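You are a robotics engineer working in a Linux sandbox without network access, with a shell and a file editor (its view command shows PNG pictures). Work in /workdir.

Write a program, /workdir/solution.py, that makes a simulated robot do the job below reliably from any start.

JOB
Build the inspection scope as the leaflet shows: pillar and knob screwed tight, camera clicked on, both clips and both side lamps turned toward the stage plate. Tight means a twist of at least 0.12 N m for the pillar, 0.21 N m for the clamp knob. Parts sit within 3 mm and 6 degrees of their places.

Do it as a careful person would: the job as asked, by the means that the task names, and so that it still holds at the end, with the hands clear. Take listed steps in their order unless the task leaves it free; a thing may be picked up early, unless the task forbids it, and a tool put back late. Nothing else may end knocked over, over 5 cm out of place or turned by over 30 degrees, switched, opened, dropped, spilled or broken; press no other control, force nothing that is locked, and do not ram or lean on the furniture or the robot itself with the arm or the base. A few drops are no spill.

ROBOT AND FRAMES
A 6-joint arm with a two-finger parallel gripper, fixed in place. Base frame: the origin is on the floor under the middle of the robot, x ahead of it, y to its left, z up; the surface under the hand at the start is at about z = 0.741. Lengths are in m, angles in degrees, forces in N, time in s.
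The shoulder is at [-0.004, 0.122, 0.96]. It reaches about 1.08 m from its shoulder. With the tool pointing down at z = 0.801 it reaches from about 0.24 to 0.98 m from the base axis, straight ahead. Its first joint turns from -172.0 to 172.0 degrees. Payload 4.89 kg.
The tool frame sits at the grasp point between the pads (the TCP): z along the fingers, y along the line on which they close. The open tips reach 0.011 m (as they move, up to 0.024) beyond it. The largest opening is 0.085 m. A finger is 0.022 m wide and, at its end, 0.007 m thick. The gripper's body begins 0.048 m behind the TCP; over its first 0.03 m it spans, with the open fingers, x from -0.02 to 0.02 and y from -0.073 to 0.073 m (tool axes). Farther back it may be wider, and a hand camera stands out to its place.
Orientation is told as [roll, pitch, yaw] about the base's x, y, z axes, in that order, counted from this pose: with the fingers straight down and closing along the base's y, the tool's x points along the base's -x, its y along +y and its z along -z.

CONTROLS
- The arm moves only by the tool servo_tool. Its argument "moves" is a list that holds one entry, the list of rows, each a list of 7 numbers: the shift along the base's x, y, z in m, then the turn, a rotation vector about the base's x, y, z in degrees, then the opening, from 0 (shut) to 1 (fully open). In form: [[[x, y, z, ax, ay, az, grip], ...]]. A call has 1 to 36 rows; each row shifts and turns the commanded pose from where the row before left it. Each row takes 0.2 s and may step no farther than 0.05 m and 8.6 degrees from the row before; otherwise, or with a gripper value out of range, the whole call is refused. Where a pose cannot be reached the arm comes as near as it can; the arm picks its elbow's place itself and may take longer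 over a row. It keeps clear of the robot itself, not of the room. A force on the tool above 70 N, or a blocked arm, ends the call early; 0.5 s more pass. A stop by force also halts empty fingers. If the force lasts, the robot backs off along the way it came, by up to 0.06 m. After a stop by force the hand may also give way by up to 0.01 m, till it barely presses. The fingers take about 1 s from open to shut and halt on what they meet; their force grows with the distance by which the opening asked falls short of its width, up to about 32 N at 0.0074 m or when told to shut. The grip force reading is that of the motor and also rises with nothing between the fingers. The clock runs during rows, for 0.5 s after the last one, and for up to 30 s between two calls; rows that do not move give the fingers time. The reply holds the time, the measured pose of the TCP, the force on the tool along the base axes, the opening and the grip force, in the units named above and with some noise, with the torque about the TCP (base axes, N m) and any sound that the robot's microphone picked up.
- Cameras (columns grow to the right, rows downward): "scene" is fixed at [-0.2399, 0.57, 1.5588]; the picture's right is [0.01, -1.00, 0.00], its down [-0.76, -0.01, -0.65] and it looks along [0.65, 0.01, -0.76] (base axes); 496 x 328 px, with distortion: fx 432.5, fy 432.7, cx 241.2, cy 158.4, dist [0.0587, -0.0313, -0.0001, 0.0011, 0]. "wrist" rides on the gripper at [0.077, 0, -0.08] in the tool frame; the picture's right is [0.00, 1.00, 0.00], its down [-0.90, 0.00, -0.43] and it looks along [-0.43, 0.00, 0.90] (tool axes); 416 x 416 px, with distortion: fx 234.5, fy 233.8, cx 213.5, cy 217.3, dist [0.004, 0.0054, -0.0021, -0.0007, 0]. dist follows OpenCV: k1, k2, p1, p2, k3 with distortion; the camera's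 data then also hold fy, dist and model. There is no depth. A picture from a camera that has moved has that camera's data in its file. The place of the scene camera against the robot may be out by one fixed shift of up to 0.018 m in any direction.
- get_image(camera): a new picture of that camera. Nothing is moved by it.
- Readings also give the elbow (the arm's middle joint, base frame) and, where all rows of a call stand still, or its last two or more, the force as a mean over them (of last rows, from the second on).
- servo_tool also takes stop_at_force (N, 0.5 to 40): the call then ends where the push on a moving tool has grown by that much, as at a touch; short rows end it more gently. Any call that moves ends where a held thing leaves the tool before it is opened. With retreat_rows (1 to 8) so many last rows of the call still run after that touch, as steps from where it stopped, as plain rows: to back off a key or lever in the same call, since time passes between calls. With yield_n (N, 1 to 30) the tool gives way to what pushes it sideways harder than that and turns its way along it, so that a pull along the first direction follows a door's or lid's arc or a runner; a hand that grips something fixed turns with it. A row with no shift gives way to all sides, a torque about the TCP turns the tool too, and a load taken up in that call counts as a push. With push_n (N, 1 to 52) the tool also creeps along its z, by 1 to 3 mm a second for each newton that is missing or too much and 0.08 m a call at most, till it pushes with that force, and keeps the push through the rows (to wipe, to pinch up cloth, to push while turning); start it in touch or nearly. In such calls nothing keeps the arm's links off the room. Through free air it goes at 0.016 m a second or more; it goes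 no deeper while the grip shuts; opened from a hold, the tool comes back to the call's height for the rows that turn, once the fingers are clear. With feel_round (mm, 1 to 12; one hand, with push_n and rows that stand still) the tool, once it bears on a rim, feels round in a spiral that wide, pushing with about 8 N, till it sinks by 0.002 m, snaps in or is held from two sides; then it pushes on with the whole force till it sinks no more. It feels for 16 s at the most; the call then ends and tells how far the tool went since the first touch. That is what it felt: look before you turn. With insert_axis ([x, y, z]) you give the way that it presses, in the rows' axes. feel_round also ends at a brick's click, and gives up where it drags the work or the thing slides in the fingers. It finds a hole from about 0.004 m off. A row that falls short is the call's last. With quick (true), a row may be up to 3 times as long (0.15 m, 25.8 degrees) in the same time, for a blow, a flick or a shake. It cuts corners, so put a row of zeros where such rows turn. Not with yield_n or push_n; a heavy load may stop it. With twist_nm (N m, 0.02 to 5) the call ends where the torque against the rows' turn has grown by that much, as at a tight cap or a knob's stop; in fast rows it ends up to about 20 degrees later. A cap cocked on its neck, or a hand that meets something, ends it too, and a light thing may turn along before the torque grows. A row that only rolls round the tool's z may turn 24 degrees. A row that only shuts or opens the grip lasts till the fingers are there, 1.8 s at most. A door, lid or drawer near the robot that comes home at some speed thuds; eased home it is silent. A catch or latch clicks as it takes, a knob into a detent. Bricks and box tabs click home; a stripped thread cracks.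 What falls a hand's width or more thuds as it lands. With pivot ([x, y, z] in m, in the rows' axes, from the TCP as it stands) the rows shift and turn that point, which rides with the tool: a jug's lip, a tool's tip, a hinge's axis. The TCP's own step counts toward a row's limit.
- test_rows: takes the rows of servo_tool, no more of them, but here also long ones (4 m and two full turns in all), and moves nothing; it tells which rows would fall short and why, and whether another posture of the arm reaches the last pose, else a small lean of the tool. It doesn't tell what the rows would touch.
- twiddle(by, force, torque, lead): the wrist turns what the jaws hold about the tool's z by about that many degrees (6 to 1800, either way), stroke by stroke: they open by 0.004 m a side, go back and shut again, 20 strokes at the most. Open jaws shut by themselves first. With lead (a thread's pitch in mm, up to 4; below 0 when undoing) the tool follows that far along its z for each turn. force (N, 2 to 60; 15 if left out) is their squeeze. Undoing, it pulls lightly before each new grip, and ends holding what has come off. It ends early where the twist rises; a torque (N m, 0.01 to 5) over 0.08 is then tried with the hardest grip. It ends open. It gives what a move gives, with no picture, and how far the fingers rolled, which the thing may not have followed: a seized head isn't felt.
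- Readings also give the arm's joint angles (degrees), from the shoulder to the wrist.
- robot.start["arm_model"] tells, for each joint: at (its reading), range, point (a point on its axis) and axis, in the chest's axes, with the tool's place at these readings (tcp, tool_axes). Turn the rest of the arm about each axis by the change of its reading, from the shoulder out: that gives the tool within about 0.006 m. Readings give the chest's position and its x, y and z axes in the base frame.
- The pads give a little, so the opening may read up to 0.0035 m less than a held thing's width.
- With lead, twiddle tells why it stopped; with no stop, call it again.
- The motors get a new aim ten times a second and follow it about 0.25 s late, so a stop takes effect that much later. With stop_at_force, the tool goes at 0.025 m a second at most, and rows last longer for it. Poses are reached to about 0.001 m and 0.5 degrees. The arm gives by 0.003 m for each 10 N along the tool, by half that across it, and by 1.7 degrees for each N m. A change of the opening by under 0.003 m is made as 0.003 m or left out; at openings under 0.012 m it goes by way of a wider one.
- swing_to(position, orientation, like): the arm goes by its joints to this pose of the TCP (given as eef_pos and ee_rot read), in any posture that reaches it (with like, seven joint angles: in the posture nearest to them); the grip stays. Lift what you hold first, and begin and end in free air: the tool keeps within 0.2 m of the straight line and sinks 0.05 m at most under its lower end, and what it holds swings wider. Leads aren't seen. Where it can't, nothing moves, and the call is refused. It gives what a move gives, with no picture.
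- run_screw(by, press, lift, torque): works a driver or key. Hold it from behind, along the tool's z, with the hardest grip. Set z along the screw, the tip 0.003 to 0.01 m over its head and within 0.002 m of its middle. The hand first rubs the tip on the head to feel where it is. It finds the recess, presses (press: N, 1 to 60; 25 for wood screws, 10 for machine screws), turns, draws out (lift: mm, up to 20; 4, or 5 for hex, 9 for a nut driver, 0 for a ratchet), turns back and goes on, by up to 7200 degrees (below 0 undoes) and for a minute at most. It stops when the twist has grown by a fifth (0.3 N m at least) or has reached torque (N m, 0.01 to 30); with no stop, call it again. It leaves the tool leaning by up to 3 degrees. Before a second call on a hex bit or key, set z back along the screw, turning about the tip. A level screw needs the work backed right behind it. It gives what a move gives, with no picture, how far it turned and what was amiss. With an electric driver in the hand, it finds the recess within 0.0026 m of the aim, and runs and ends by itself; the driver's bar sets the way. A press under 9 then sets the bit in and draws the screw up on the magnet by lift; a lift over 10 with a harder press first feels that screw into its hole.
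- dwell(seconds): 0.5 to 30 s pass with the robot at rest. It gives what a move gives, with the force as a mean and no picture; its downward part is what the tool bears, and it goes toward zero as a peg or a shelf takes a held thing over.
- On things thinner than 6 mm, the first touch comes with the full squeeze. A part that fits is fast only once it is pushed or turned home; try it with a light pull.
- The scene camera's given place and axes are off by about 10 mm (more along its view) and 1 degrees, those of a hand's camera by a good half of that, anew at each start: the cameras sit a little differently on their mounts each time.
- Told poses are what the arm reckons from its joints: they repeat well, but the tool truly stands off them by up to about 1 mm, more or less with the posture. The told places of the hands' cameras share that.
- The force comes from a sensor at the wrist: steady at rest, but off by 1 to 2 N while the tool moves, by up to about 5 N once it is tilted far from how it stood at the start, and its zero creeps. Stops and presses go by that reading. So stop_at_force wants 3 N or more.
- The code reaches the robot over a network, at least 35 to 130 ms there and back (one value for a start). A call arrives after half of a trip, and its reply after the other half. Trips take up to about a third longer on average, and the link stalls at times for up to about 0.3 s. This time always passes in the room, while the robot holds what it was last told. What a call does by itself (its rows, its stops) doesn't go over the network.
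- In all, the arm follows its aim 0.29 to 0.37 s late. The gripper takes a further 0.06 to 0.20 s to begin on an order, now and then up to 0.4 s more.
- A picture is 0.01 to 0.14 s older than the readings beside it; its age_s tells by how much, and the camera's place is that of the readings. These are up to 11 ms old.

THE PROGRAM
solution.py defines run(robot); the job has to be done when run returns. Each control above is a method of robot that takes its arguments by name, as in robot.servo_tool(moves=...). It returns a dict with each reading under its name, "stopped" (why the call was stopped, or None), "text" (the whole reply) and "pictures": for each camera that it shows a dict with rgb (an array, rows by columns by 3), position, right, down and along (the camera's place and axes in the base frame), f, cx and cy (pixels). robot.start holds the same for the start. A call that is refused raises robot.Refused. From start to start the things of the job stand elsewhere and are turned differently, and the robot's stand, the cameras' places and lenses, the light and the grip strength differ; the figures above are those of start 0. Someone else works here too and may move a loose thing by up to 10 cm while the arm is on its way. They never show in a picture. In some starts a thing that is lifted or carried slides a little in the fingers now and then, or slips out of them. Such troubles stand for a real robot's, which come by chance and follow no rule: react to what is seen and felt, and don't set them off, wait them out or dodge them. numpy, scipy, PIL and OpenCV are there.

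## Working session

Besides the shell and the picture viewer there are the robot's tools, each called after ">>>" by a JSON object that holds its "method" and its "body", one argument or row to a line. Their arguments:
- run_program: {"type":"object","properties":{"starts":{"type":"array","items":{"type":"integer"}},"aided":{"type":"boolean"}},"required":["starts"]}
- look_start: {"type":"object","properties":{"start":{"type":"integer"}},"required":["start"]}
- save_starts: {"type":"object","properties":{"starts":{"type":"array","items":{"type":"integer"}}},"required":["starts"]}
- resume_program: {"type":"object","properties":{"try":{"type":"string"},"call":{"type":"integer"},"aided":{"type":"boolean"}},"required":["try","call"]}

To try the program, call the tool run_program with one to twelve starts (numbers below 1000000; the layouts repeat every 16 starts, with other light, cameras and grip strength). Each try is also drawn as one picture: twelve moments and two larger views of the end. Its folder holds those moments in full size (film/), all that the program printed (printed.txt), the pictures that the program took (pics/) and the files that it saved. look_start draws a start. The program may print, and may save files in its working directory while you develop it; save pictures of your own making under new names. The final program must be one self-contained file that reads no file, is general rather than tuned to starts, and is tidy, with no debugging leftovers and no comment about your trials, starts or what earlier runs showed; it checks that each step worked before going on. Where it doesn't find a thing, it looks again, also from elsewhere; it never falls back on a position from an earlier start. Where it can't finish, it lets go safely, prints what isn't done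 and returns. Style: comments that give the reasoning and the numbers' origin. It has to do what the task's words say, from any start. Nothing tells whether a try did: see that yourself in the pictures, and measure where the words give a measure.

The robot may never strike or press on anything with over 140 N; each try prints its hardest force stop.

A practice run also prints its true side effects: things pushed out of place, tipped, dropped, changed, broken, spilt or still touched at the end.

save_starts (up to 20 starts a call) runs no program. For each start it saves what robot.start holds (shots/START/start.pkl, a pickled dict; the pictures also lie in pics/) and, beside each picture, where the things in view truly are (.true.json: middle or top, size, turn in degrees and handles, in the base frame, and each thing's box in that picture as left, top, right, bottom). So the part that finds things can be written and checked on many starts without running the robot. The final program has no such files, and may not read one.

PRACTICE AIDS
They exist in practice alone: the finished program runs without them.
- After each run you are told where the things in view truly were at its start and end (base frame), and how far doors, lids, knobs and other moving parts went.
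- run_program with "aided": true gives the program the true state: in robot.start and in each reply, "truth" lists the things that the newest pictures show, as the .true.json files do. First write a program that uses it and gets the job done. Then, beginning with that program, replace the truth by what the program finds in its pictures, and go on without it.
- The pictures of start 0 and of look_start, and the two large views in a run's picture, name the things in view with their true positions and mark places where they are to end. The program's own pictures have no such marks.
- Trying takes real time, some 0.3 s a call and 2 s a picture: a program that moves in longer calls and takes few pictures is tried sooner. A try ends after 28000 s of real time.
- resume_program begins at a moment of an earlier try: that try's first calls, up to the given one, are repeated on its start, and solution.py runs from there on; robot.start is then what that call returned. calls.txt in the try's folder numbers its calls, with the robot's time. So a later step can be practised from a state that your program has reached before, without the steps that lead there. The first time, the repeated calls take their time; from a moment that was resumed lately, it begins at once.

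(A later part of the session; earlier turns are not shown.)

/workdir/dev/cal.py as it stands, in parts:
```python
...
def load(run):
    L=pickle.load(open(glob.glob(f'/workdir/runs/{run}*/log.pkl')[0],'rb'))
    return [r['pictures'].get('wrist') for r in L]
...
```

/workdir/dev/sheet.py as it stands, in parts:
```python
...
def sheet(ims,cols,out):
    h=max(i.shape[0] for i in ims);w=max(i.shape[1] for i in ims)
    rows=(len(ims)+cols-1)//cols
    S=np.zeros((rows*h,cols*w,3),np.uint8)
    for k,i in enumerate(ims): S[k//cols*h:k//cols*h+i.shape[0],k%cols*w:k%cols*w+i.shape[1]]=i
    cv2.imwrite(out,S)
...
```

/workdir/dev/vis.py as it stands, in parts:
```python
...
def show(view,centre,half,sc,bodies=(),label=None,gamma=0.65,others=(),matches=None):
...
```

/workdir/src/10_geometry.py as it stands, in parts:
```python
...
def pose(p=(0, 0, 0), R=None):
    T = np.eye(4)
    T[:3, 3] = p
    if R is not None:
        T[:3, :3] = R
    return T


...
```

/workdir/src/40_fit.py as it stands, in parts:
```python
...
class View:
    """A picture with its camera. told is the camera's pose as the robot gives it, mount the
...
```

```bash
cd /workdir; cat src/50_arm.py dev/lib0.py dev/vis.py dev/cal.py dev/t4.py; cat solution.py | tail -60
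```

```text
# ---------------------------------------------------------------- the hand and the arm

FULL = 0.0853                        # the opening that the fingers read when wide open
DOWN = pose(R=np.diag([-1.0, 1.0, -1.0]))      # the tool at roll = pitch = yaw = 0
LENS = np.array([0.077, 0.0, -0.080])          # the hand camera in the tool's frame
PAD_LENGTH, PAD_WIDTH = 0.0375, 0.022


def tip_reach(opening):
    """How far the tips stand beyond the TCP: each finger swings on a link of 57.5 mm, which
    gives the stated 11 mm when open and 24 mm when shut."""
    return 0.011 - 0.044 + np.sqrt(0.0575 ** 2 - (0.037 - (FULL - opening) / 2) ** 2)


class Box:
    def __init__(self, T, half):
        self.T, self.half = T, np.asarray(half, float)
        self.corners = apply(T, self.half * (np.indices((2, 2, 2)).reshape(3, -1).T * 2 - 1))

    def distance(self, points):
        """Distance to the box, below zero inside it."""
        q = np.abs((points - self.T[:3, 3]) @ self.T[:3, :3]) - self.half
        return np.linalg.norm(np.maximum(q, 0), axis=-1) + np.minimum(q.max(-1), 0)

    def wire(self, pitch):
        """Points along the box's edges."""
        c = self.corners
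        return np.concatenate([np.linspace(c[i], c[i + k], 2 + int(np.linalg.norm(c[i] - c[i + k]) / pitch))
                               for k in (1, 2, 4) for i in range(8) if not i & k])


def link(a, b, width, thickness):
    """A box from a to b, which are (y, z) in the tool's frame, in mm; its width lies along x."""
    a, b = np.array([0.0, *a]), np.array([0.0, *b])
    along = unit(b - a)
    return Box(pose((a + b) / 2 * MM, np.c_[X, np.cross(along, X), along]),
               np.array([width, thickness, np.linalg.norm(b - a)]) / 2 * MM)


@functools.lru_cache(maxsize=None)
def hand_boxes(tenths):
    """The hand's +y half at an opening in tenths of a mm, as measured in pictures of it: pad,
    finger back, knuckle, outer link, inner link, palm; then the camera and its strut."""
    h, tip = tenths / 20, tip_reach(tenths * 1e-4) / MM
    elbow = (54 + 0.26 * h, -62 - 0.62 * h)
    along = np.array([-0.43, 0, 0.90])
    camera = pose(LENS - 0.013 * along) @ turn(Y, -25.6)
    return [link((h + 3.3, tip - 37.5), (h + 3.3, tip), 22, 6.6),
            link((h + 8, tip - 42), (h + 8, tip - 4), 16, 9),
            link((h + 14.5, tip - 54), (h + 14.5, tip - 37.5), 29, 25),
            link((h + 21, tip - 42), elbow, 29, 19),
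            link((13.2, -80), (h + 7.6, tip - 41), 39, 13),
            link((0, -110), (0, -62), 38, 76),
            Box(camera, (0.017, 0.017, 0.016)),
            Box(shift(0.052, 0, -0.115) @ turn(Y, -28), (0.025, 0.008, 0.007))]


def blind_spots(view, tool, opening):
    """The pixels that the fingers and their links cover."""
    mask = np.zeros(view.rgb.shape[:2], np.uint8)
    for box in hand_boxes(round(opening * 1e4))[:6]:
        for side in (1, -1):
            c = apply(inv(view.T) @ tool, box.wire(0.01) * (1, side, 1))
            uv = view.pixels(c[c[:, 2] > 0.02])
            cv2.fillConvexPoly(mask, cv2.convexHull(np.round(uv).astype(np.int32)), 1)
    return cv2.dilate(mask, np.ones((5, 5), np.uint8)) > 0


class Kinematics:
    """The arm's inverse kinematics, in the posture that it starts in (elbow up, wrist down).
    The lengths are taken from the start's arm_model."""

    def __init__(self, start):
        m = start["arm_model"]
        p, axis = np.array(m["point"]), np.array(m["axis"])
        self.foot = np.array(start["chest position"]) + p[0]
        left = axis[1]

        def across(v):
            return np.linalg.norm(v - left * (v @ left))

        self.upper, self.fore = across(p[3] - p[1]), across(p[4] - p[3])
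        self.side = (p[5] - p[0]) @ left
        self.knuckle = abs((p[6] - p[5]) @ axis[5])
        self.hand = (np.array(m["tcp"]) - p[5]) @ np.array(m["tool_axes"][2])

    def solve(self, T):
        """For tool poses (n, 4, 4): the elbow's bend, the second wrist joint and the roll joint in
        degrees (the bend is 0 out of reach), and points along the links with their radii."""
        tool = T[:, :3, 2]
        wrist = T[:, :3, 3] - self.hand * tool
        w = wrist - self.foot
        q1 = np.arctan2(w[:, 1], w[:, 0]) - np.arcsin(self.side / np.maximum(np.hypot(w[:, 0], w[:, 1]), 0.14))
        out = np.c_[np.cos(q1), np.sin(q1), 0 * q1]
        left = np.cross(Z, out)
        ahead = unit(np.cross(tool, left))
        second = wrist - self.knuckle * ahead
        u, z = ((second - self.foot) * out).sum(1), second[:, 2] - self.foot[2]
        bend = np.arccos(np.clip((u * u + z * z - self.upper ** 2 - self.fore ** 2)
                                 / (2 * self.upper * self.fore), -1, 1))
        q2 = np.arctan2(u, z) - np.arctan2(self.fore * np.sin(bend), self.upper + self.fore * np.cos(bend))
        elbow = self.foot + self.upper * (np.sin(q2)[:, None] * out + np.cos(q2)[:, None] * Z)
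        first = second - self.side * left
        roll = np.arctan2((T[:, :3, 1] * ahead).sum(1), -(T[:, :3, 0] * ahead).sum(1))
        swing = np.arccos(np.clip((tool * left).sum(1), -1, 1))
        # Housings as strings of balls; their lengths and radii are those seen in the pictures.
        links = ((elbow - 0.02 * left, elbow + 0.16 * left, 0.062, 4), (elbow, first, 0.044, 11),
                 (first - 0.025 * left, second, 0.046, 6), (second - 0.025 * ahead, wrist, 0.046, 5),
                 (wrist - 0.025 * tool, wrist + (self.hand - 0.138) * tool, 0.043, 7))
        balls = np.concatenate([np.linspace(a, b, n, axis=1) for a, b, _, n in links], 1)
        radii = np.concatenate([np.full(n, r) for _, _, r, n in links])
        return np.degrees(bend), np.degrees(swing), np.degrees(roll), balls, radii
import numpy as np, cv2, pickle, time
from scipy.spatial.transform import Rotation as Rot
R0=np.diag([-1.,1.,-1.])
CAM_T=np.array([0.077,0,-0.08])
CAM_R=np.array([[0,1,0],[-0.9019,0,-0.4319],[-0.4319,0,0.9019]]).T  # columns right, down, along in the tool frame
def unit(v):
    v=np.asarray(v,float); return v/np.linalg.norm(v)
def rz(d): return Rot.from_euler('z',d,degrees=True).as_matrix()
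def rv(v): return Rot.from_rotvec(v,degrees=True).as_matrix()
def toolR(r): return Rot.from_euler('xyz',r['ee_rot'],degrees=True).as_matrix()@R0
def down(yaw): return rz(yaw)@R0
def project(p,X):
    X=np.atleast_2d(X)-p['position']
    c=X@np.array([p['right'],p['down'],p['along']]).T
    x=c[:,0]/c[:,2];y=c[:,1]/c[:,2];k1,k2,p1,p2,k3=p['dist'];r=x*x+y*y
    g=1+k1*r+k2*r*r+k3*r**3
    return np.c_[p['f']*(x*g+2*p1*x*y+p2*(r+2*x*x))+p['cx'],p['fy']*(y*g+p1*(r+2*y*y)+2*p2*x*y)+p['cy']]
def rays(p,uv):
    K=np.array([[p['f'],0,p['cx']],[0,p['fy'],p['cy']],[0,0,1]])
    n=cv2.undistortPoints(np.asarray(uv,float).reshape(-1,1,2),K,np.asarray(p['dist'],float)).reshape(-1,2)
    return np.c_[n,np.ones(len(n))]@np.array([p['right'],p['down'],p['along']])
def onplane(p,uv,z):
    d=rays(p,uv); return p['position']+d*((z-p['position'][2])/d[:,2])[:,None]
class Arm:
    def __init__(s,robot):
        s.r=robot; s.last=robot.start; s.p=np.array(robot.start['eef_pos']); s.R=toolR(robot.start); s.g=min(1,robot.start['gripper_width']/0.085); s.log=[]
    def rows(s,p,R,g,step=0.045,astep=8.0):
        d=np.asarray(p)-s.p; w=Rot.from_matrix(R@s.R.T).as_rotvec(degrees=True)
        n=int(max(1,np.ceil(np.linalg.norm(d)/step),np.ceil(np.linalg.norm(w)/astep)))
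        return [[*(d/n),*(w/n),g] for _ in range(n)]
    def go(s,p=None,R=None,g=None,step=0.045,astep=8.0,still=0,**kw):
        p=s.p if p is None else np.asarray(p,float); R=s.R if R is None else R; g=s.g if g is None else g
        rows=s.rows(p,R,g,step,astep)+[[0,0,0,0,0,0,g]]*still
        for i in range(0,len(rows),36):
            s.last=s.r.servo_tool(moves=[[[float(x) for x in r] for r in rows[i:i+36]]],**kw)
            if s.last['stopped']: break
        s.g=g
        if s.last['stopped']:
            print('STOP',s.last['stopped']); s.p=np.array(s.last['eef_pos']); s.R=toolR(s.last)
        else: s.p=p; s.R=R
        return s.last
    def look(s,eye,at,up=(0,0,1),**kw):
        a=unit(np.asarray(at)-eye); r=unit(np.cross(a,up)); d=np.cross(a,r)
        R=np.c_[r,d,a]@CAM_R.T
        U,_,V=np.linalg.svd(R);R=U@V
        return s.go(np.asarray(eye)-R@CAM_T,R,still=2,**kw)
    def pic(s,cam='wrist'):
        r=s.r.get_image(camera=cam); s.log.append(r); return r['pictures'][cam]
    def save(s,name='log.pkl'):
        pickle.dump(s.log,open(name,'wb'))
import sys,pickle,glob
sys.path.insert(0,'/workdir/dev')
import numpy as np, cv2
np.set_printoptions(precision=4,suppress=True,linewidth=200)
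for f in sorted(glob.glob('/workdir/src/*.py')):
    exec(compile(open(f).read(),f,'exec'),globals())
from sheet import sheet
def show(view,centre,half,sc,bodies=(),label=None,gamma=0.65,others=(),matches=None):
    u=view.project(np.array([centre]))[0] if centre is not None else np.array([208,208.])
    M=np.array([[sc,0,-(u[0]-half)*sc],[0,sc,-(u[1]-half)*sc]],float)
    im=cv2.warpAffine(view.rgb[:,:,::-1],M,(int(2*half*sc),int(2*half*sc)),flags=cv2.INTER_CUBIC)
    im=(255*(im/255.)**gamma).astype(np.uint8)
    for b in bodies:
        e=visible_edges(view,b,[o for o in list(bodies)+list(others) if o is not b],2.0)
        for q,s in zip(e.uv@M[:,:2].T+M[:,2],e.outline):
            cv2.circle(im,(int(q[0]*8),int(q[1]*8)),7,(0,255,0) if s else (0,0,255),-1,cv2.LINE_AA,3)
    if label is not None: cv2.putText(im,str(label),(3,18),0,0.55,(0,255,255),2)
    return im
exec(open('/workdir/dev/vis.py').read())
def bundle(views,bodies,mount,reaches=(12,8,5,3,2,2),vs=(0.3,0.05),pairs=None,fixmount=False,verbose=True):
    nb=len(bodies);nv=len(views);D=[np.eye(4) for v in views]
    for reach in reaches:
        for v,d in zip(views,D): v.T=v.told@mount@d
        ms=[(i,j,Match(v,b,[o for o in bodies if o is not b],reach)) for i,v in enumerate(views) for j,b in enumerate(bodies) if pairs is None or (i,j) in pairs]
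        for scale in np.geomspace(reach,reach/2.5,4):
            n=6*(1+nb+nv);H=np.zeros((n,n));g=np.zeros(n)
            H[:6,:6]+=spread(10,2) if not fixmount else spread(1e-3,1e-3)
            for j in range(nb): H[6+6*j:12+6*j,6+6*j:12+6*j]+=spread(20,20)
            for i in range(nv):
                k=6*(1+nb+i);W=spread(*vs);H[k:k+6,k:k+6]+=W;g[k:k+6]-=W@step_between(np.eye(4),D[i])
            for i,j,m in ms:
                r,w,Jb,Jc=m.equations(scale)
                idx=np.r_[0:6,6+6*j:12+6*j,6*(1+nb+i):6*(2+nb+i)];J=np.c_[Jc,Jb,Jc]
                H[np.ix_(idx,idx)]+=(J.T*w)@J;g[idx]+=(J.T*w)@r
            x=np.linalg.solve(H,g)
            mount=twisted(mount,x[:6])
            for j,b in enumerate(bodies): b.T=twisted(b.T,x[6+6*j:12+6*j])
            for i,v in enumerate(views):
                D[i]=twisted(D[i],x[6*(1+nb+i):6*(2+nb+i)]);v.T=v.told@mount@D[i]
    if verbose:
        print('mount',fmt(mount))
        for b in bodies: print(b.name,b.T[:3,3],'yaw %.2f tilt %.2f'%(yaw_of(b.T),tilt_of(b.T)))
        for i in range(nv): print(i,fmt(D[i]),[round(float(m.equations(1.2)[1].mean()),2) for a,j,m in ms if a==i and len(m.points)])
    return mount
def fmt(T):
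    s=step_between(np.eye(4),T); return np.round(np.r_[s[:3]*1000,np.degrees(s[3:])],2)
def rings(shape,bodies_views,solids,axes=None):
    """For each circle of the lathe solids: measured change of radius, height, and centre."""
    out={}
    for body,v,others in bodies_views:
        m=Match(v,body,others,2.5); r,w,J,_=m.equations(0.9)
        for k,at in solids.items():
            q=(m.points-np.array(at)*MM)/MM; rad=np.hypot(q[:,0],q[:,1]); t=shape.tangents[m.e.index]
            for i in np.nonzero(shape.solid[m.e.index]==k)[0]:
                key=(k,round(rad[i]*2)/2 if abs(t[i,2])<0.1 else round(rad[i]),round(q[i,2],1) if abs(t[i,2])<0.1 else -99)
                g=J[i,:3]*MM
                out.setdefault(key,[]).append([g[:2]@q[i,:2]/rad[i],g[2],g[0],g[1],r[i],w[i]])
    for key in sorted(out):
        a=np.array(out[key]);J=a[:,:4];w=a[:,5]
        if w.sum()<8: continue
        H=(J.T*w)@J+np.eye(4)*0.5
        print(key,'n',len(a),'w %.2f'%w.mean(),'dr,dz,dx,dy',np.round(np.linalg.solve(H,(J.T*w)@a[:,4]),2),'sd',np.round(0.5*np.sqrt(np.diag(np.linalg.inv(H))),2)[:2])
def load(run):
    L=pickle.load(open(glob.glob(f'/workdir/runs/{run}*/log.pkl')[0],'rb'))
    return [r['pictures'].get('wrist') for r in L]
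def openblind():
    m=np.zeros((416,416),np.uint8)
    cv2.fillPoly(m,[np.array([(0,330),(60,320),(95,270),(135,262),(142,300),(100,416),(0,416)]),np.array([(416,330),(385,320),(350,270),(305,262),(298,300),(345,416),(416,416)])],1)
    m[408:]=1
    return m>0
def plane(view,o,ex,ey,xr,yr,res=0.15,label=None,gamma=0.6):
    xs=np.arange(*xr,res)+res/2; ys=np.arange(yr[1],yr[0],-res)-res/2
    A,B=np.meshgrid(xs,ys); W=np.array(o)+A[...,None]*MM*ex+B[...,None]*MM*ey
    uv=view.project(W.reshape(-1,3)).reshape(len(ys),len(xs),2).astype(np.float32)
    im=cv2.remap(view.rgb[:,:,::-1],uv[...,0],uv[...,1],cv2.INTER_CUBIC); im=(255*(im/255.)**gamma).astype(np.uint8)
    for gx in range(-200,200,5):
        for gy in range(-200,200,5):
            cv2.circle(im,(int((gx-xr[0])/res),int((yr[1]-gy)/res)),2 if gx%10==0 and gy%10==0 else 1,(0,0,255) if gx and gy else (255,255,0),-1)
    if label is not None: cv2.putText(im,str(label),(3,18),0,0.55,(0,255,255),2)
    return im
def side(view,o,xr,yr,**k):
    d=np.array(o)-view.eye; ex=unit(np.cross(d,Z)); return plane(view,o,ex,Z,xr,yr,**k)
exec(open('/workdir/dev/shapefit.py').read())
V=a(1,4,6,7,8,9,10,11)+b(0,1,12,24,26)
bd=Body(SHAPES['base'],at(.7499,.0155,.756,-89.55))
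M=bundle(V,[bd],M,reaches=(4,3,2,2),vs=(0.5,0.1));np.save('dev/mount7.npy',M)
V=[View(C[i],blind=bl) for i in range(4)]
bd=Body(SHAPES['base'],at(.511,.671,.756,-45));M2=bundle(V,[bd],np.eye(4),reaches=(16,12,8,5),vs=(6,0.5),verbose=False);M2=bundle(V,[bd],M2,vs=(.5,.1));np.save('dev/mount2.npy',M2)
def tool_of(r): return pose(r['eef_pos'],Rotation.from_euler('xyz',r['ee_rot'],degrees=True).as_matrix())@DOWN
s=pickle.load(open('shots/7/start.pkl','rb'));K=inv(tool_of(s))@View(s['pictures']['wrist']).told
ims=[]
def pads(w,t,l,tip,hw,bw,bt,bz):
    return [('black',block((-hw,hw),sorted((s*w,s*(w+t))),(tip-l,tip))) for s in (1,-1)]
for i,w in zip(range(26,33),(.0853,.0685,.0512,.0344,.0211,.0104,0)):
    v=View(B[i],M);T=v.told@inv(K)
    P=dict(w=w*500,t=6.6,l=37.5,tip=tip_reach(w)*1000,hw=11,bw=0,bt=0,bz=0)
    v.blind=blind_spots(v,T,w);im=show(v,None,208,1.5);im[cv2.resize((v.blind^ndimage.binary_erosion(v.blind)).astype(np.uint8),None,fx=1.5,fy=1.5)>0]=(0,255,255)
    v.blind[:]=0
    if i in (26,29,31): ims.append(im)
    print(w*500,P['tip']);bb=shapefit(pads,P,['w','t','l','tip'],[(T,[v])],reaches=(3,2,2),vs=(.001,.001),wt=spread((2,2,.001),.01));print(fmt(inv(T)@bb[0].T))
    if i in (26,29,31): ims.append(show(v,apply(T,(0,0,0)),125,2.5,bb))
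sheet(ims[::2]+ims[1::2],3,'v/a.png')
kin=Kinematics(s);print(kin.__dict__)
for r in pickle.load(open('runs/006_start2/log.pkl','rb'))+pickle.load(open('runs/006_start7/log.pkl','rb'))[2:4]:
    l=r['last'];o=kin.solve(tool_of(l)[None]);print(np.ravel(o[:3]).round(1),np.array(l['joint angles'])[[3,5,6]],fmt(inv(tool_of(l))@View(r['pictures']['wrist']).told@inv(K)) if 'wrist' in r['pictures'] else '')
def onplane(p,uv,z):
    d=rays(p,uv); return p['position']+d*((z-p['position'][2])/d[:,2])[:,None]
class Arm:
    def __init__(s,robot):
        s.r=robot; s.last=robot.start; s.p=np.array(robot.start['eef_pos']); s.R=toolR(robot.start); s.g=min(1,robot.start['gripper_width']/0.085); s.log=[]
    def rows(s,p,R,g,step=0.045,astep=8.0):
        d=np.asarray(p)-s.p; w=Rot.from_matrix(R@s.R.T).as_rotvec(degrees=True)
        n=int(max(1,np.ceil(np.linalg.norm(d)/step),np.ceil(np.linalg.norm(w)/astep)))
        return [[*(d/n),*(w/n),g] for _ in range(n)]
    def go(s,p=None,R=None,g=None,step=0.045,astep=8.0,still=0,**kw):
        p=s.p if p is None else np.asarray(p,float); R=s.R if R is None else R; g=s.g if g is None else g
        rows=s.rows(p,R,g,step,astep)+[[0,0,0,0,0,0,g]]*still
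        for i in range(0,len(rows),36):
            s.last=s.r.servo_tool(moves=[[[float(x) for x in r] for r in rows[i:i+36]]],**kw)
            if s.last['stopped']: break
        s.g=g
        if s.last['stopped']:
            print('STOP',s.last['stopped']); s.p=np.array(s.last['eef_pos']); s.R=toolR(s.last)
        else: s.p=p; s.R=R
        return s.last
    def look(s,eye,at,up=(0,0,1),**kw):
        a=unit(np.asarray(at)-eye); r=unit(np.cross(a,up)); d=np.cross(a,r)
        R=np.c_[r,d,a]@CAM_R.T
        U,_,V=np.linalg.svd(R);R=U@V
        return s.go(np.asarray(eye)-R@CAM_T,R,still=2,**kw)
    def pic(s,cam='wrist'):
        r=s.r.get_image(camera=cam); s.log.append(r); return r['pictures'][cam]
    def save(s,name='log.pkl'):
        pickle.dump(s.log,open(name,'wb'))
def run(robot):
    a=Arm(robot)
    sc=robot.start['pictures']['scene']
    def pic(cam):
        a.pic(cam); a.log[-1]['last']={k:v for k,v in a.last.items() if k!='pictures'}
    def view(c,yaw,h,off=0.045):
        R=down(yaw); f=rz(yaw)@[1,0,0]
        p=np.array([c[0],c[1],h])+f*(0.077-off)
        a.go(p,R,still=3); pic('wrist')
    def obl(c,yaw,el,d):
        f=rz(yaw)@[np.cos(np.radians(el)),0,-np.sin(np.radians(el))]
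        a.go([a.p[0],a.p[1],0.95])
        a.look(np.array(c)-f*d+[0,0,0.12],np.array(c)+[0,0,0.12],up=(0,0,-1))
        a.look(np.array(c)-f*d,c,up=(0,0,-1)); a.go(still=2); pic('wrist')
    if sc['position'][0]>0:
        z=unit(sc['down']); x=unit(sc['along']); R=np.c_[x,np.cross(z,x),z]
        R=Rot.from_matrix(R).as_matrix()
        p=sc['position']+0.33*sc['along']+0.1*z
        a.go(p,down(90)); print(a.last['text'])
        for ang,g in ((0,1),(0,0.36),(0,0),(-90,0),(-90,1)):
            a.go(p,R@rz(ang),g,still=6); pic('scene'); print(a.last['joint angles'],a.last['eef_pos'],p)
    else:
        for c,y in (((0.511,0.671),45),((0.511,0.671),135),((0.511,0.671),-45)): view(c,y,0.87)
        obl((0.511,0.671,0.754),45,45,0.2)
        a.go([a.p[0],a.p[1],0.96])
        for c in ((0.749,0.32),(0.552,0.334),(0.348,0.513)):
            view(c,45,0.96)
            for y in (45,-15,105) if c[0]<0.7 else (0,-45,30): view(c,y,0.80)
            a.go([a.p[0],a.p[1],0.96])
        obl((0.348,0.513,0.75),58,30,0.15)
    a.save()
```

View /workdir/start0/pics/000_scene.png

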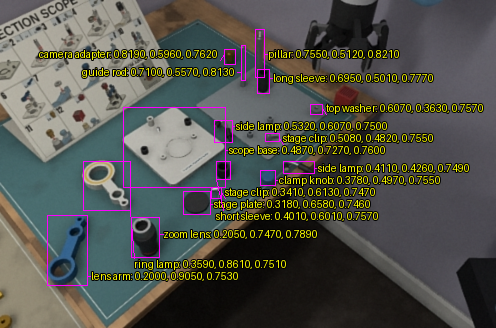

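```bash
cd /workdir; cat dev/sheet.py dev/shapefit.py; ls v shots/0 shots/0/pics; cat shots/0/pics/*scene*.true.json | head -c 3000; python -c "
import pickle
s=pickle.load(open('shots/0/start.pkl','rb'));print(s.keys());print(s['text']);print({k:v for k,v in s['pictures']['wrist'].items() if k!='rgb'})"
```

```text
import sys,pickle,cv2,numpy as np
sys.path.insert(0,'/workdir/dev')
from lib0 import *
def sheet(ims,cols,out):
    h=max(i.shape[0] for i in ims);w=max(i.shape[1] for i in ims)
    rows=(len(ims)+cols-1)//cols
    S=np.zeros((rows*h,cols*w,3),np.uint8)
    for k,i in enumerate(ims): S[k//cols*h:k//cols*h+i.shape[0],k%cols*w:k%cols*w+i.shape[1]]=i
    cv2.imwrite(out,S)
def crop(p,X,half,sc,gamma=0.7,label=None):
    u=project(p,X)[0] if X is not None else np.array([208,208])
    M=np.array([[sc,0,-(u[0]-half)*sc],[0,sc,-(u[1]-half)*sc]],float)
    im=cv2.warpAffine(p['rgb'][:,:,::-1],M,(int(2*half*sc),int(2*half*sc)),flags=cv2.INTER_CUBIC)
    im=(255*(im/255.)**gamma).astype(np.uint8)
    if label is not None: cv2.putText(im,str(label),(3,18),0,0.6,(0,0,255),2)
    return im
def ortho(p,c,yaw,z,half,res,gamma=0.7,grid=0.01,label=None):
    hx,hy=(half,half) if np.isscalar(half) else half
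    xs=np.arange(-hx,hx,res)+res/2; ys=-(np.arange(-hy,hy,res)+res/2)
    X,Y=np.meshgrid(xs,ys); W=np.stack([X,Y,0*X],-1).reshape(-1,3)@rz(yaw).T+[c[0],c[1],z]
    uv=project(p,W).reshape(len(ys),len(xs),2).astype(np.float32)
    im=cv2.remap(p['rgb'][:,:,::-1],uv[...,0],uv[...,1],cv2.INTER_CUBIC)
    im=(255*(im/255.)**gamma).astype(np.uint8)
    if grid:
        for gx in np.arange(-int(hx/grid),int(hx/grid)+1):
            for gy in np.arange(-int(hy/grid),int(hy/grid)+1):
                cv2.circle(im,(int((gx*grid+hx)/res),int((hy-gy*grid)/res)),2 if gx%5==0 and gy%5==0 else 1,(0,0,255) if gx and gy else (255,0,0),-1)
    if label is not None: cv2.putText(im,str(label),(3,18),0,0.6,(0,0,255),2)
    return im
exec(open('/workdir/dev/cal.py').read())
def shapefit(make,P,free,items,fused=False,reaches=(6,4,3,2,2,1.5),vs=(0.3,0.05),wt=None):
    """items: list of (pose, views)"""
    P=dict(P);P0=dict(P);mk=lambda P:Shape(make(**P),fused,1.4993)
    Ts=[T for T,_ in items];views=[(j,v) for j,(_,vv) in enumerate(items) for v in vv]
    T0=[v.T.copy() for _,v in views];D=[np.eye(4) for _ in views];k=len(free);nb=len(items);Tb=list(Ts)
    for reach in reaches:
        S=mk(P);dS=[(mk({**P,f:P[f]+1e-4}).points-S.points)/1e-4 for f in free]
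        bodies=[Body(S,T) for T in Ts];ms=[Match(v,bodies[j],[],reach) for j,v in views]
        for scale in np.geomspace(reach,reach/2.5,4):
            n=k+6*(nb+len(views));H=np.zeros((n,n));g=np.zeros(n);H[:k,:k]+=np.eye(k)*0.5;g[:k]-=0.5*np.array([P[f]-P0[f] for f in free])
            for j in range(nb):
                W=spread(5,10) if wt is None else wt;s=slice(k+6*j,k+6+6*j);H[s,s]+=W;g[s]-=W@step_between(Tb[j],bodies[j].T)
            for i,((j,v),m) in enumerate(zip(views,ms)):
                s=slice(k+6*(nb+i),k+6*(nb+i+1));W=spread(*vs);H[s,s]+=W;g[s]-=W@step_between(np.eye(4),D[i])
                r,w,Jb,Jc=m.equations(scale);Jp=np.stack([(Jb[:,:3]*d[m.e.index]).sum(1) for d in dS],1) if k else np.zeros((len(r),0))
                idx=np.r_[0:k,k+6*j:k+6+6*j,s];J=np.c_[Jp,Jb,Jc];H[np.ix_(idx,idx)]+=(J.T*w)@J;g[idx]+=(J.T*w)@r
            x=np.linalg.solve(H,g)
            if reach>3.5: x[:k]*=0.3
            for f,d in zip(free,x): P[f]+=d
            for m in ms: m.points=m.points+sum(d[m.e.index]*a for d,a in zip(dS,x))
            for j,b in enumerate(bodies): b.T=twisted(b.T,x[k+6*j:k+6+6*j])
            for i,(j,v) in enumerate(views): D[i]=twisted(D[i],x[k+6*(nb+i):k+6*(nb+i+1)]);v.T=T0[i]@D[i]
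        Ts=[b.T for b in bodies]
    sd=0.5*np.sqrt(np.diag(np.linalg.inv(H)))
    print(make.__name__,' '.join('%s=%.2f(%.2f)'%(f,P[f],s) for f,s in zip(free,sd)),'| q',[round(float(m.equations(1.2)[1].mean()),2) for m in ms if len(m.points)])
    for T in Ts: print('    at',T[:3,3],'yaw %.1f tilt %.1f'%(yaw_of(T),tilt_of(T)))
    S=mk(P);return [Body(S,T) for T in Ts]
A=load('004');B=load('005');C=load('006_start2');M=np.load('/workdir/dev/mount7.npy');bl=openblind()
a=lambda *I:[View(A[i],M,bl) for i in I]; b=lambda *I:[View(B[i],M,bl) for i in I]
def at(x,y,z,yaw=0): return shift(x,y,z)@turn(Z,yaw)
shots/0:
pics
start.pkl

shots/0/pics:
000_scene.json
000_scene.png
000_scene.true.json
000_wrist.json
000_wrist.png
000_wrist.true.json

v:
a.png
all.png
b.png
s0.png
{"time_s": 0.0, "things": [{"name": "scope base", "centre": [0.487, 0.727, 0.76], "size": [0.17, 0.204, 0.036], "yaw": -45.0, "tilt": 0, "foot_top_z": [0.742, 0.778], "box": [123, 107, 225, 187]}, {"name": "stage plate", "centre": [0.318, 0.658, 0.746], "size": [0.058, 0.058, 0.008], "yaw": 103.0, "tilt": 0, "foot_top_z": [0.742, 0.75], "box": [183, 191, 210, 214]}, {"name": "stage clip", "centre": [0.341, 0.613, 0.747], "size": [0.038, 0.011, 0.022], "yaw": -172.0, "tilt": 90, "foot_top_z": [0.741, 0.753], "box": [211, 187, 221, 198]}, {"name": "side lamp", "centre": [0.411, 0.426, 0.749], "size": [0.04, 0.015, 0.071], "yaw": 148.0, "tilt": 90, "foot_top_z": [0.739, 0.758], "box": [283, 161, 314, 173]}, {"name": "stage clip", "centre": [0.508, 0.482, 0.755], "size": [0.038, 0.011, 0.022], "yaw": -67.0, "tilt": 14, "foot_top_z": [0.739, 0.77], "box": [265, 133, 279, 141]}, {"name": "side lamp", "centre": [0.532, 0.607, 0.75], "size": [0.04, 0.015, 0.071], "yaw": 100.0, "tilt": 81, "foot_top_z": [0.732, 0.767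], "box": [214, 120, 232, 142]}, {"name": "guide rod", "centre": [0.71, 0.557, 0.813], "size": [0.008, 0.008, 0.132], "yaw": -45.0, "tilt": 0, "foot_top_z": [0.747, 0.879], "box": [241, 45, 245, 80]}, {"name": "long sleeve", "centre": [0.695, 0.501, 0.777], "size": [0.03, 0.03, 0.06], "yaw": -159.0, "tilt": 0, "foot_top_z": [0.747, 0.807], "box": [257, 69, 269, 93]}, {"name": "short sleeve", "centre": [0.401, 0.601, 0.757], "size": [0.03, 0.03, 0.03], "yaw": 150.0, "tilt": 0, "foot_top_z": [0.742, 0.772], "box": [216, 161, 230, 179]}, {"name": "ring lamp", "centre": [0.359, 0.861, 0.751], "size": [0.072, 0.155, 0.018], "yaw": 132.0, "tilt": 0, "foot_top_z": [0.742, 0.76], "box": [83, 161, 130, 210]}, {"name": "lens arm", "centre": [0.2, 0.905, 0.753], "size": [0.052, 0.145, 0.022], "yaw": -94.0, "tilt": 0, "foot_top_z": [0.742, 0.764], "box": [47, 215, 87, 285]}, {"name": "top washer", "centre": [0.607, 0.363, 0.757], "size": [0.03, 0.03, 0.006], "yaw": -45.0, "tilt": 0, "foot_top_z": [0.754, 0.76], "box": [310, 104, 322, 114]}, {"name": "zoom lens", "centre": [0.205, 0.747, 0.789], "size": [0.046, 0.046, 0.094], "yaw": -32.0, "tilt": 0, "foot_top_z": [0.742, 0.836], "box": [131, 217, 159, 257]}, {"name": "camera adapter", "centre": [0.819, 0.596, 0.762], "size": [0.032, 0.032, 0.04], "yaw": 77.0, "tilt": 0, "foot_top_z": [0.742, 0.782], "box": [224, 49, 235, 64]}, {"name": "pillar", "centre": [0.755, 0.512, 0.821], "size": [0.02, 0.02, 0.148], "yaw": -45.0, "tilt": 0, "foot_top_z": [0.747, 0.895], "box": [255, 29, 264, 77]}, {"name": "clamp knob", "centre": [0.378, 0.497, 0.755], "size": [0.032, 0.032, 0.027], "yaw": -176.0, "tilt": 0, "foot_top_z": [0.742, 0.769], "box": [260, 170, 275, 185]}]}dict_keys(['stopped', 'text', 'time_s', 'eef_pos', 'ee_rot', 'wrist_force',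 'wrist_torque', 'gripper_width', 'grasp_force', 'joint angles', 'elbow', 'chest position', 'chest axes', 'pictures', 'arm_model'])
time_s: 0.0
eef_pos: [0.4628, 0.3631, 1.0121]
ee_rot: [0.0, 0.0, 0.0]
wrist_force: [0.0, 0.0, 0.0]
wrist_torque: [0.0, 0.0, 0.0]
gripper_width: 0.0853
grasp_force: 0.0
joint angles: [27.7, 7.4, 0.0, 101.6, 109.0, 90.0, 27.7]
elbow: [0.1049, 0.032, 1.381]
chest position: [0.0001, -0.0, 0.9601]
chest axes: [[1.0, 0.0, 0.0], [0.0, 1.0, 0.0], [0.0, 0.0, 1.0]]
{'position': array([0.3865, 0.3626, 1.0915]), 'right': array([-1.0e-04,  1.0e+00,  1.3e-03]), 'down': array([ 9.019e-01, -4.000e-04,  4.319e-01]), 'along': array([ 0.4319,  0.0013, -0.9019]), 'f': 234.5, 'cx': 213.5, 'cy': 217.3, 'fy': 233.8, 'dist': array([ 0.004 ,  0.0054, -0.0021, -0.0007,  0.    ]), 'model': 'radial', 'age_s': 0.044}
```

```bash
cd /workdir; cat > dev/t5.py <<'E'
exec(open('/workdir/dev/cal.py').read())
def tool_of(r): return pose(r['eef_pos'],Rotation.from_euler('xyz',r['ee_rot'],degrees=True).as_matrix())@DOWN
for k in range(16):
    s=pickle.load(open(f'shots/{k}/start.pkl','rb'));K=inv(tool_of(s))@View(s['pictures']['wrist']).told
    print(k,K[:3,3]*1000,Rotation.from_matrix(K[:3,:3]).as_euler('zyx',degrees=True).round(2),s['eef_pos'],s['ee_rot'],s['pictures']['wrist']['f'],s['pictures']['wrist']['cx'],s['pictures']['scene']['position'])
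for r in pickle.load(open('runs/006_start2/log.pkl','rb')):
    l=r['last'];T=tool_of(l);K=inv(T)@View(r['pictures']['wrist']).told
    print((K[:3,3]*1000).round(2),(T[:3,:3]@(K[:3,3]-LENS)*1000).round(2),l['eef_pos'],l['ee_rot'])
print(l.keys())
E
python dev/t5.py; head -20 runs/006_start2/calls.txt; ls runs/006_start2 runs/006_start2/pics | head -30
```

```text
0 [ 76.3  -0.5 -79.4] [ 89.99 -25.59  -0.08] [0.4628, 0.3631, 1.0121] [0.0, 0.0, 0.0] 234.5 213.5 [-0.2399  0.57    1.5588]
1 [ 76.9   0.5 -79.5] [ 89.85 -25.53  -0.03] [0.5292, 0.1281, 1.0218] [0.0, 0.0, 0.0] 234.5 213.5 [-0.678   0.6236  1.5393]
2 [ 78.1997   0.3745 -79.0995] [ 89.92 -25.5   -0.02] [0.4307, 0.0304, 1.0453] [0.1, 0.0, 0.1] 234.5 213.5 [-0.1342  0.8617  1.6247]
3 [ 77.2   1.1 -79.3] [ 90.03 -25.47   0.05] [0.0751, 0.4673, 1.0009] [0.0, 0.0, 0.0] 234.5 213.5 [-0.0307  0.6078  1.643 ]
4 [ 75.4002  -0.0684 -78.5   ] [ 90.06 -25.55   0.08] [0.3545, 0.3605, 1.0248] [0.0, 0.0, 0.1] 234.5 213.5 [-0.6002  0.7919  1.667 ]
5 [ 77.2611   0.839  -79.6336] [ 90.   -25.46  -0.01] [0.3507, 0.3402, 1.0628] [0.1, -0.1, 0.0] 234.5 213.5 [-0.5929  0.629   1.6997]
6 [ 77.302   -0.9265 -79.4017] [ 90.15 -25.51   0.06] [0.5397, 0.1509, 1.0508] [0.1, 0.0, 0.1] 234.5 213.5 [-0.3785  0.4876  1.7941]
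7 [ 76.9   1.1 -79.1] [ 90.   -25.52  -0.02] [0.4602, 0.2102, 1.0523] [0.0, 0.0, 0.0] 234.5 213.5 [0.4849 0.6951 1.4343]
8 [ 76.5   0.9 -79.3] [ 89.92 -25.4   -0.06] [0.5155, 0.2204, 1.0049] [0.0, 0.0, 0.0] 234.5 213.5 [-0.4805  1.096   1.5124]
9 [ 77.9  -0.9 -79.5] [ 90.08 -25.5   -0.07] [0.0887, 0.5482, 1.0747] [0.0, 0.0, 0.0] 234.5 213.5 [-0.4375  0.8906  1.6999]
10 [ 77.5  -0.6 -79.6] [ 90.01 -25.51  -0.08] [0.3359, 0.4688, 1.0298] [0.0, 0.0, 0.0] 234.5 213.5 [-0.2068  0.8214  1.435 ]
11 [ 76.9988   0.7344 -79.3   ] [ 89.99 -25.7    0.03] [0.369, 0.4693, 1.0463] [0.0, 0.0, 0.1] 234.5 213.5 [-0.1654  0.9438  1.486 ]
12 [ 76.5958   0.7246 -79.203 ] [ 90.1  -25.55  -0.15] [0.5648, 0.2255, 1.0239] [-0.2, 0.0, 0.3] 234.5 213.5 [-0.0334  0.8034  1.6003]
13 [ 76.3  -0.6 -79.4] [ 90.11 -25.61  -0.05] [0.5214, 0.2053, 1.0232] [0.0, 0.0, 0.0] 234.5 213.5 [-0.1153  0.8314  1.6103]
14 [ 77.5      0.8386 -79.3987] [ 89.93 -25.55  -0.01] [0.022, 0.5274, 1.0724] [0.1, 0.0, 0.0] 234.5 213.5 [-0.2603  0.8939  1.357 ]
15 [ 77.9   0.3 -79.5] [ 89.9  -25.54   0.03] [0.3868, 0.4509, 1.0763] [0.0, 0.0, 0.0] 234.5 213.5 [-0.1691  0.7597  1.6258]
[ 77.64   1.14 -79.1 ] [-1.26  0.35 -0.9 ] [0.5334, 0.6945, 0.8689] [-0.2, 0.0, 45.0]
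[ 75.74   0.94 -79.04] [-1.55  0.24 -0.97] [0.4873, 0.6943, 0.8698] [-0.2, -0.1, 134.9]
[ 78.    -0.64 -79.13] [-1.16  0.25 -0.86] [0.5334, 0.6486, 0.8696] [-0.3, -0.1, -44.8]
[ 77.99   0.74 -79.68] [-1.11 -0.05 -0.63] [0.4807, 0.6415, 0.8452] [0.0, -19.6, 44.9]
[ 78.07   1.06 -79.21] [-1.49  0.   -0.82] [0.7403, 0.3747, 0.9599] [0.1, -1.6, 45.1]
[ 78.05   0.79 -79.11] [-1.31  0.01 -0.91] [0.7467, 0.3658, 0.9322] [0.2, -1.1, 37.3]
[ 78.24   0.96 -79.41] [-1.5   0.4  -0.62] [0.7402, 0.3706, 0.9168] [0.1, -1.6, 23.1]
[ 77.97   0.74 -79.13] [-1.19  0.27 -0.88] [0.7392, 0.3724, 0.8889] [0.1, -0.9, 24.9]
[ 77.72   1.07 -79.44] [-1.26  0.26 -0.57] [0.575, 0.3566, 0.9595] [0.0, -0.1, 44.8]
[ 78.     0.65 -79.44] [-1.16 -0.24 -0.57] [0.5745, 0.357, 0.7995] [0.0, -0.1, 44.8]
[ 78.47   0.13 -78.9 ] [-1.39  0.51 -1.1 ] [0.583, 0.3252, 0.7997] [0.1, 0.0, -15.0]
[ 76.43   1.2  -79.17] [-1.31  0.25 -0.83] [0.5445, 0.3642, 0.7997] [0.0, -0.2, 104.7]
[ 77.51   0.72 -78.94] [-0.86  0.16 -1.07] [0.3716, 0.5347, 0.96] [0.0, -0.1, 44.8]
[ 77.65   0.86 -79.64] [-1.06  0.16 -0.37] [0.3718, 0.5344, 0.7998] [0.0, -0.1, 44.8]
[ 78.21   0.06 -79.14] [-1.15  0.37 -0.87] [0.3798, 0.503, 0.8003] [0.2, -0.1, -15.1]
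[ 76.57   1.34 -79.03] [-1.4   0.08 -0.97] [0.3412, 0.5416, 0.8001] [0.0, -0.1, 104.8]
[ 77.82   1.47 -79.6 ] [-1.48  0.4  -0.8 ] [0.3385, 0.4926, 0.8022] [-0.1, -34.3, 58.0]
dict_keys(['stopped', 'text', 'time_s', 'eef_pos', 'ee_rot', 'wrist_force', 'mean force', 'wrist_torque', 'gripper_width', 'grasp_force', 'joint angles', 'elbow', "joints allow a turn about the tool's z of", 'chest position', 'chest axes', 'hardest press of base, trunk or arm so far', 'stops so far', 'truth'])
1 4.5 s servo_tool
2 4.6 s get_image
3 8.3 s servo_tool
4 8.3 s get_image
5 14.3 s servo_tool
6 14.3 s get_image
7 15.5 s servo_tool
8 19.0 s servo_tool
9 20.7 s servo_tool
10 22.0 s servo_tool
11 22.1 s get_image
12 23.4 s servo_tool
13 27.0 s servo_tool
14 27.0 s get_image
15 28.2 s servo_tool
16 28.2 s get_image
17 30.4 s servo_tool
18 30.4 s get_image
19 32.3 s servo_tool
20 32.4 s get_image
runs/006_start2:
calls.txt
film
film.png
log.pkl
pics
printed.txt
solution.py

runs/006_start2/pics:
000_scene.json
000_scene.png
000_wrist.json
000_wrist.png
002_wrist.json
002_wrist.png
005_wrist.json
005_wrist.png
008_wrist.json
008_wrist.png
014_wrist.json
014_wrist.png
018_wrist.json
018_wrist.png
020_wrist.json
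020_wrist.png
022_wrist.json
022_wrist.png
025_wrist.json
025_wrist.png
```

```bash
cd /workdir; cat > dev/t6.py <<'E'
exec(open('/workdir/dev/cal.py').read())
ims=[]
for k in range(16):
    s=pickle.load(open(f'shots/{k}/start.pkl','rb'));v=View(s['pictures']['scene'])
    r,g,b=cv2.split(cv2.GaussianBlur(v.smooth,(0,0),1)+4)
    a,c=np.log(g/r),np.log(b/g)
    m=(a>0.12)&(abs(c)<0.25)
    a0,c0=np.median(a[m]),np.median(c[m]);print(k,a0,c0,np.median(g[m]))
    m=(abs(a-a0)<0.45*a0)&(abs(c-c0)<0.09)
    m=ndimage.binary_opening(m,iterations=2)
    im=show(v,None,250,1,gamma=0.7)
    im=(255*(v.rgb[:,:,::-1]/255.)**0.7).astype(np.uint8);im[m^ndimage.binary_erosion(m)]=(0,0,255)
    ims.append(im)
sheet(ims,4,'v/a.png')
E
python dev/t6.py
```

```text
0 0.3581383 0.018791154 98.649864
1 0.4147365 0.055266008 94.21487
2 0.37247628 0.03376057 103.76004
3 0.33455223 0.016835393 81.77097
4 0.36575603 0.034610018 105.91934
5 0.42186183 0.0860223 91.52889
6 0.3360745 0.022475632 93.751434
7 0.33717206 0.021697875 87.86014
8 0.36363292 0.02679718 85.193146
9 0.33204484 0.026166266 99.9738
10 0.34537572 0.0388588 77.44188
11 0.40943843 0.04940278 90.84735
12 0.36996764 0.024876678 98.62964
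13 0.35557103 0.022286205 98.44943
14 0.35869443 0.03745884 109.772964
15 0.32975304 -0.017084423 89.45994
```

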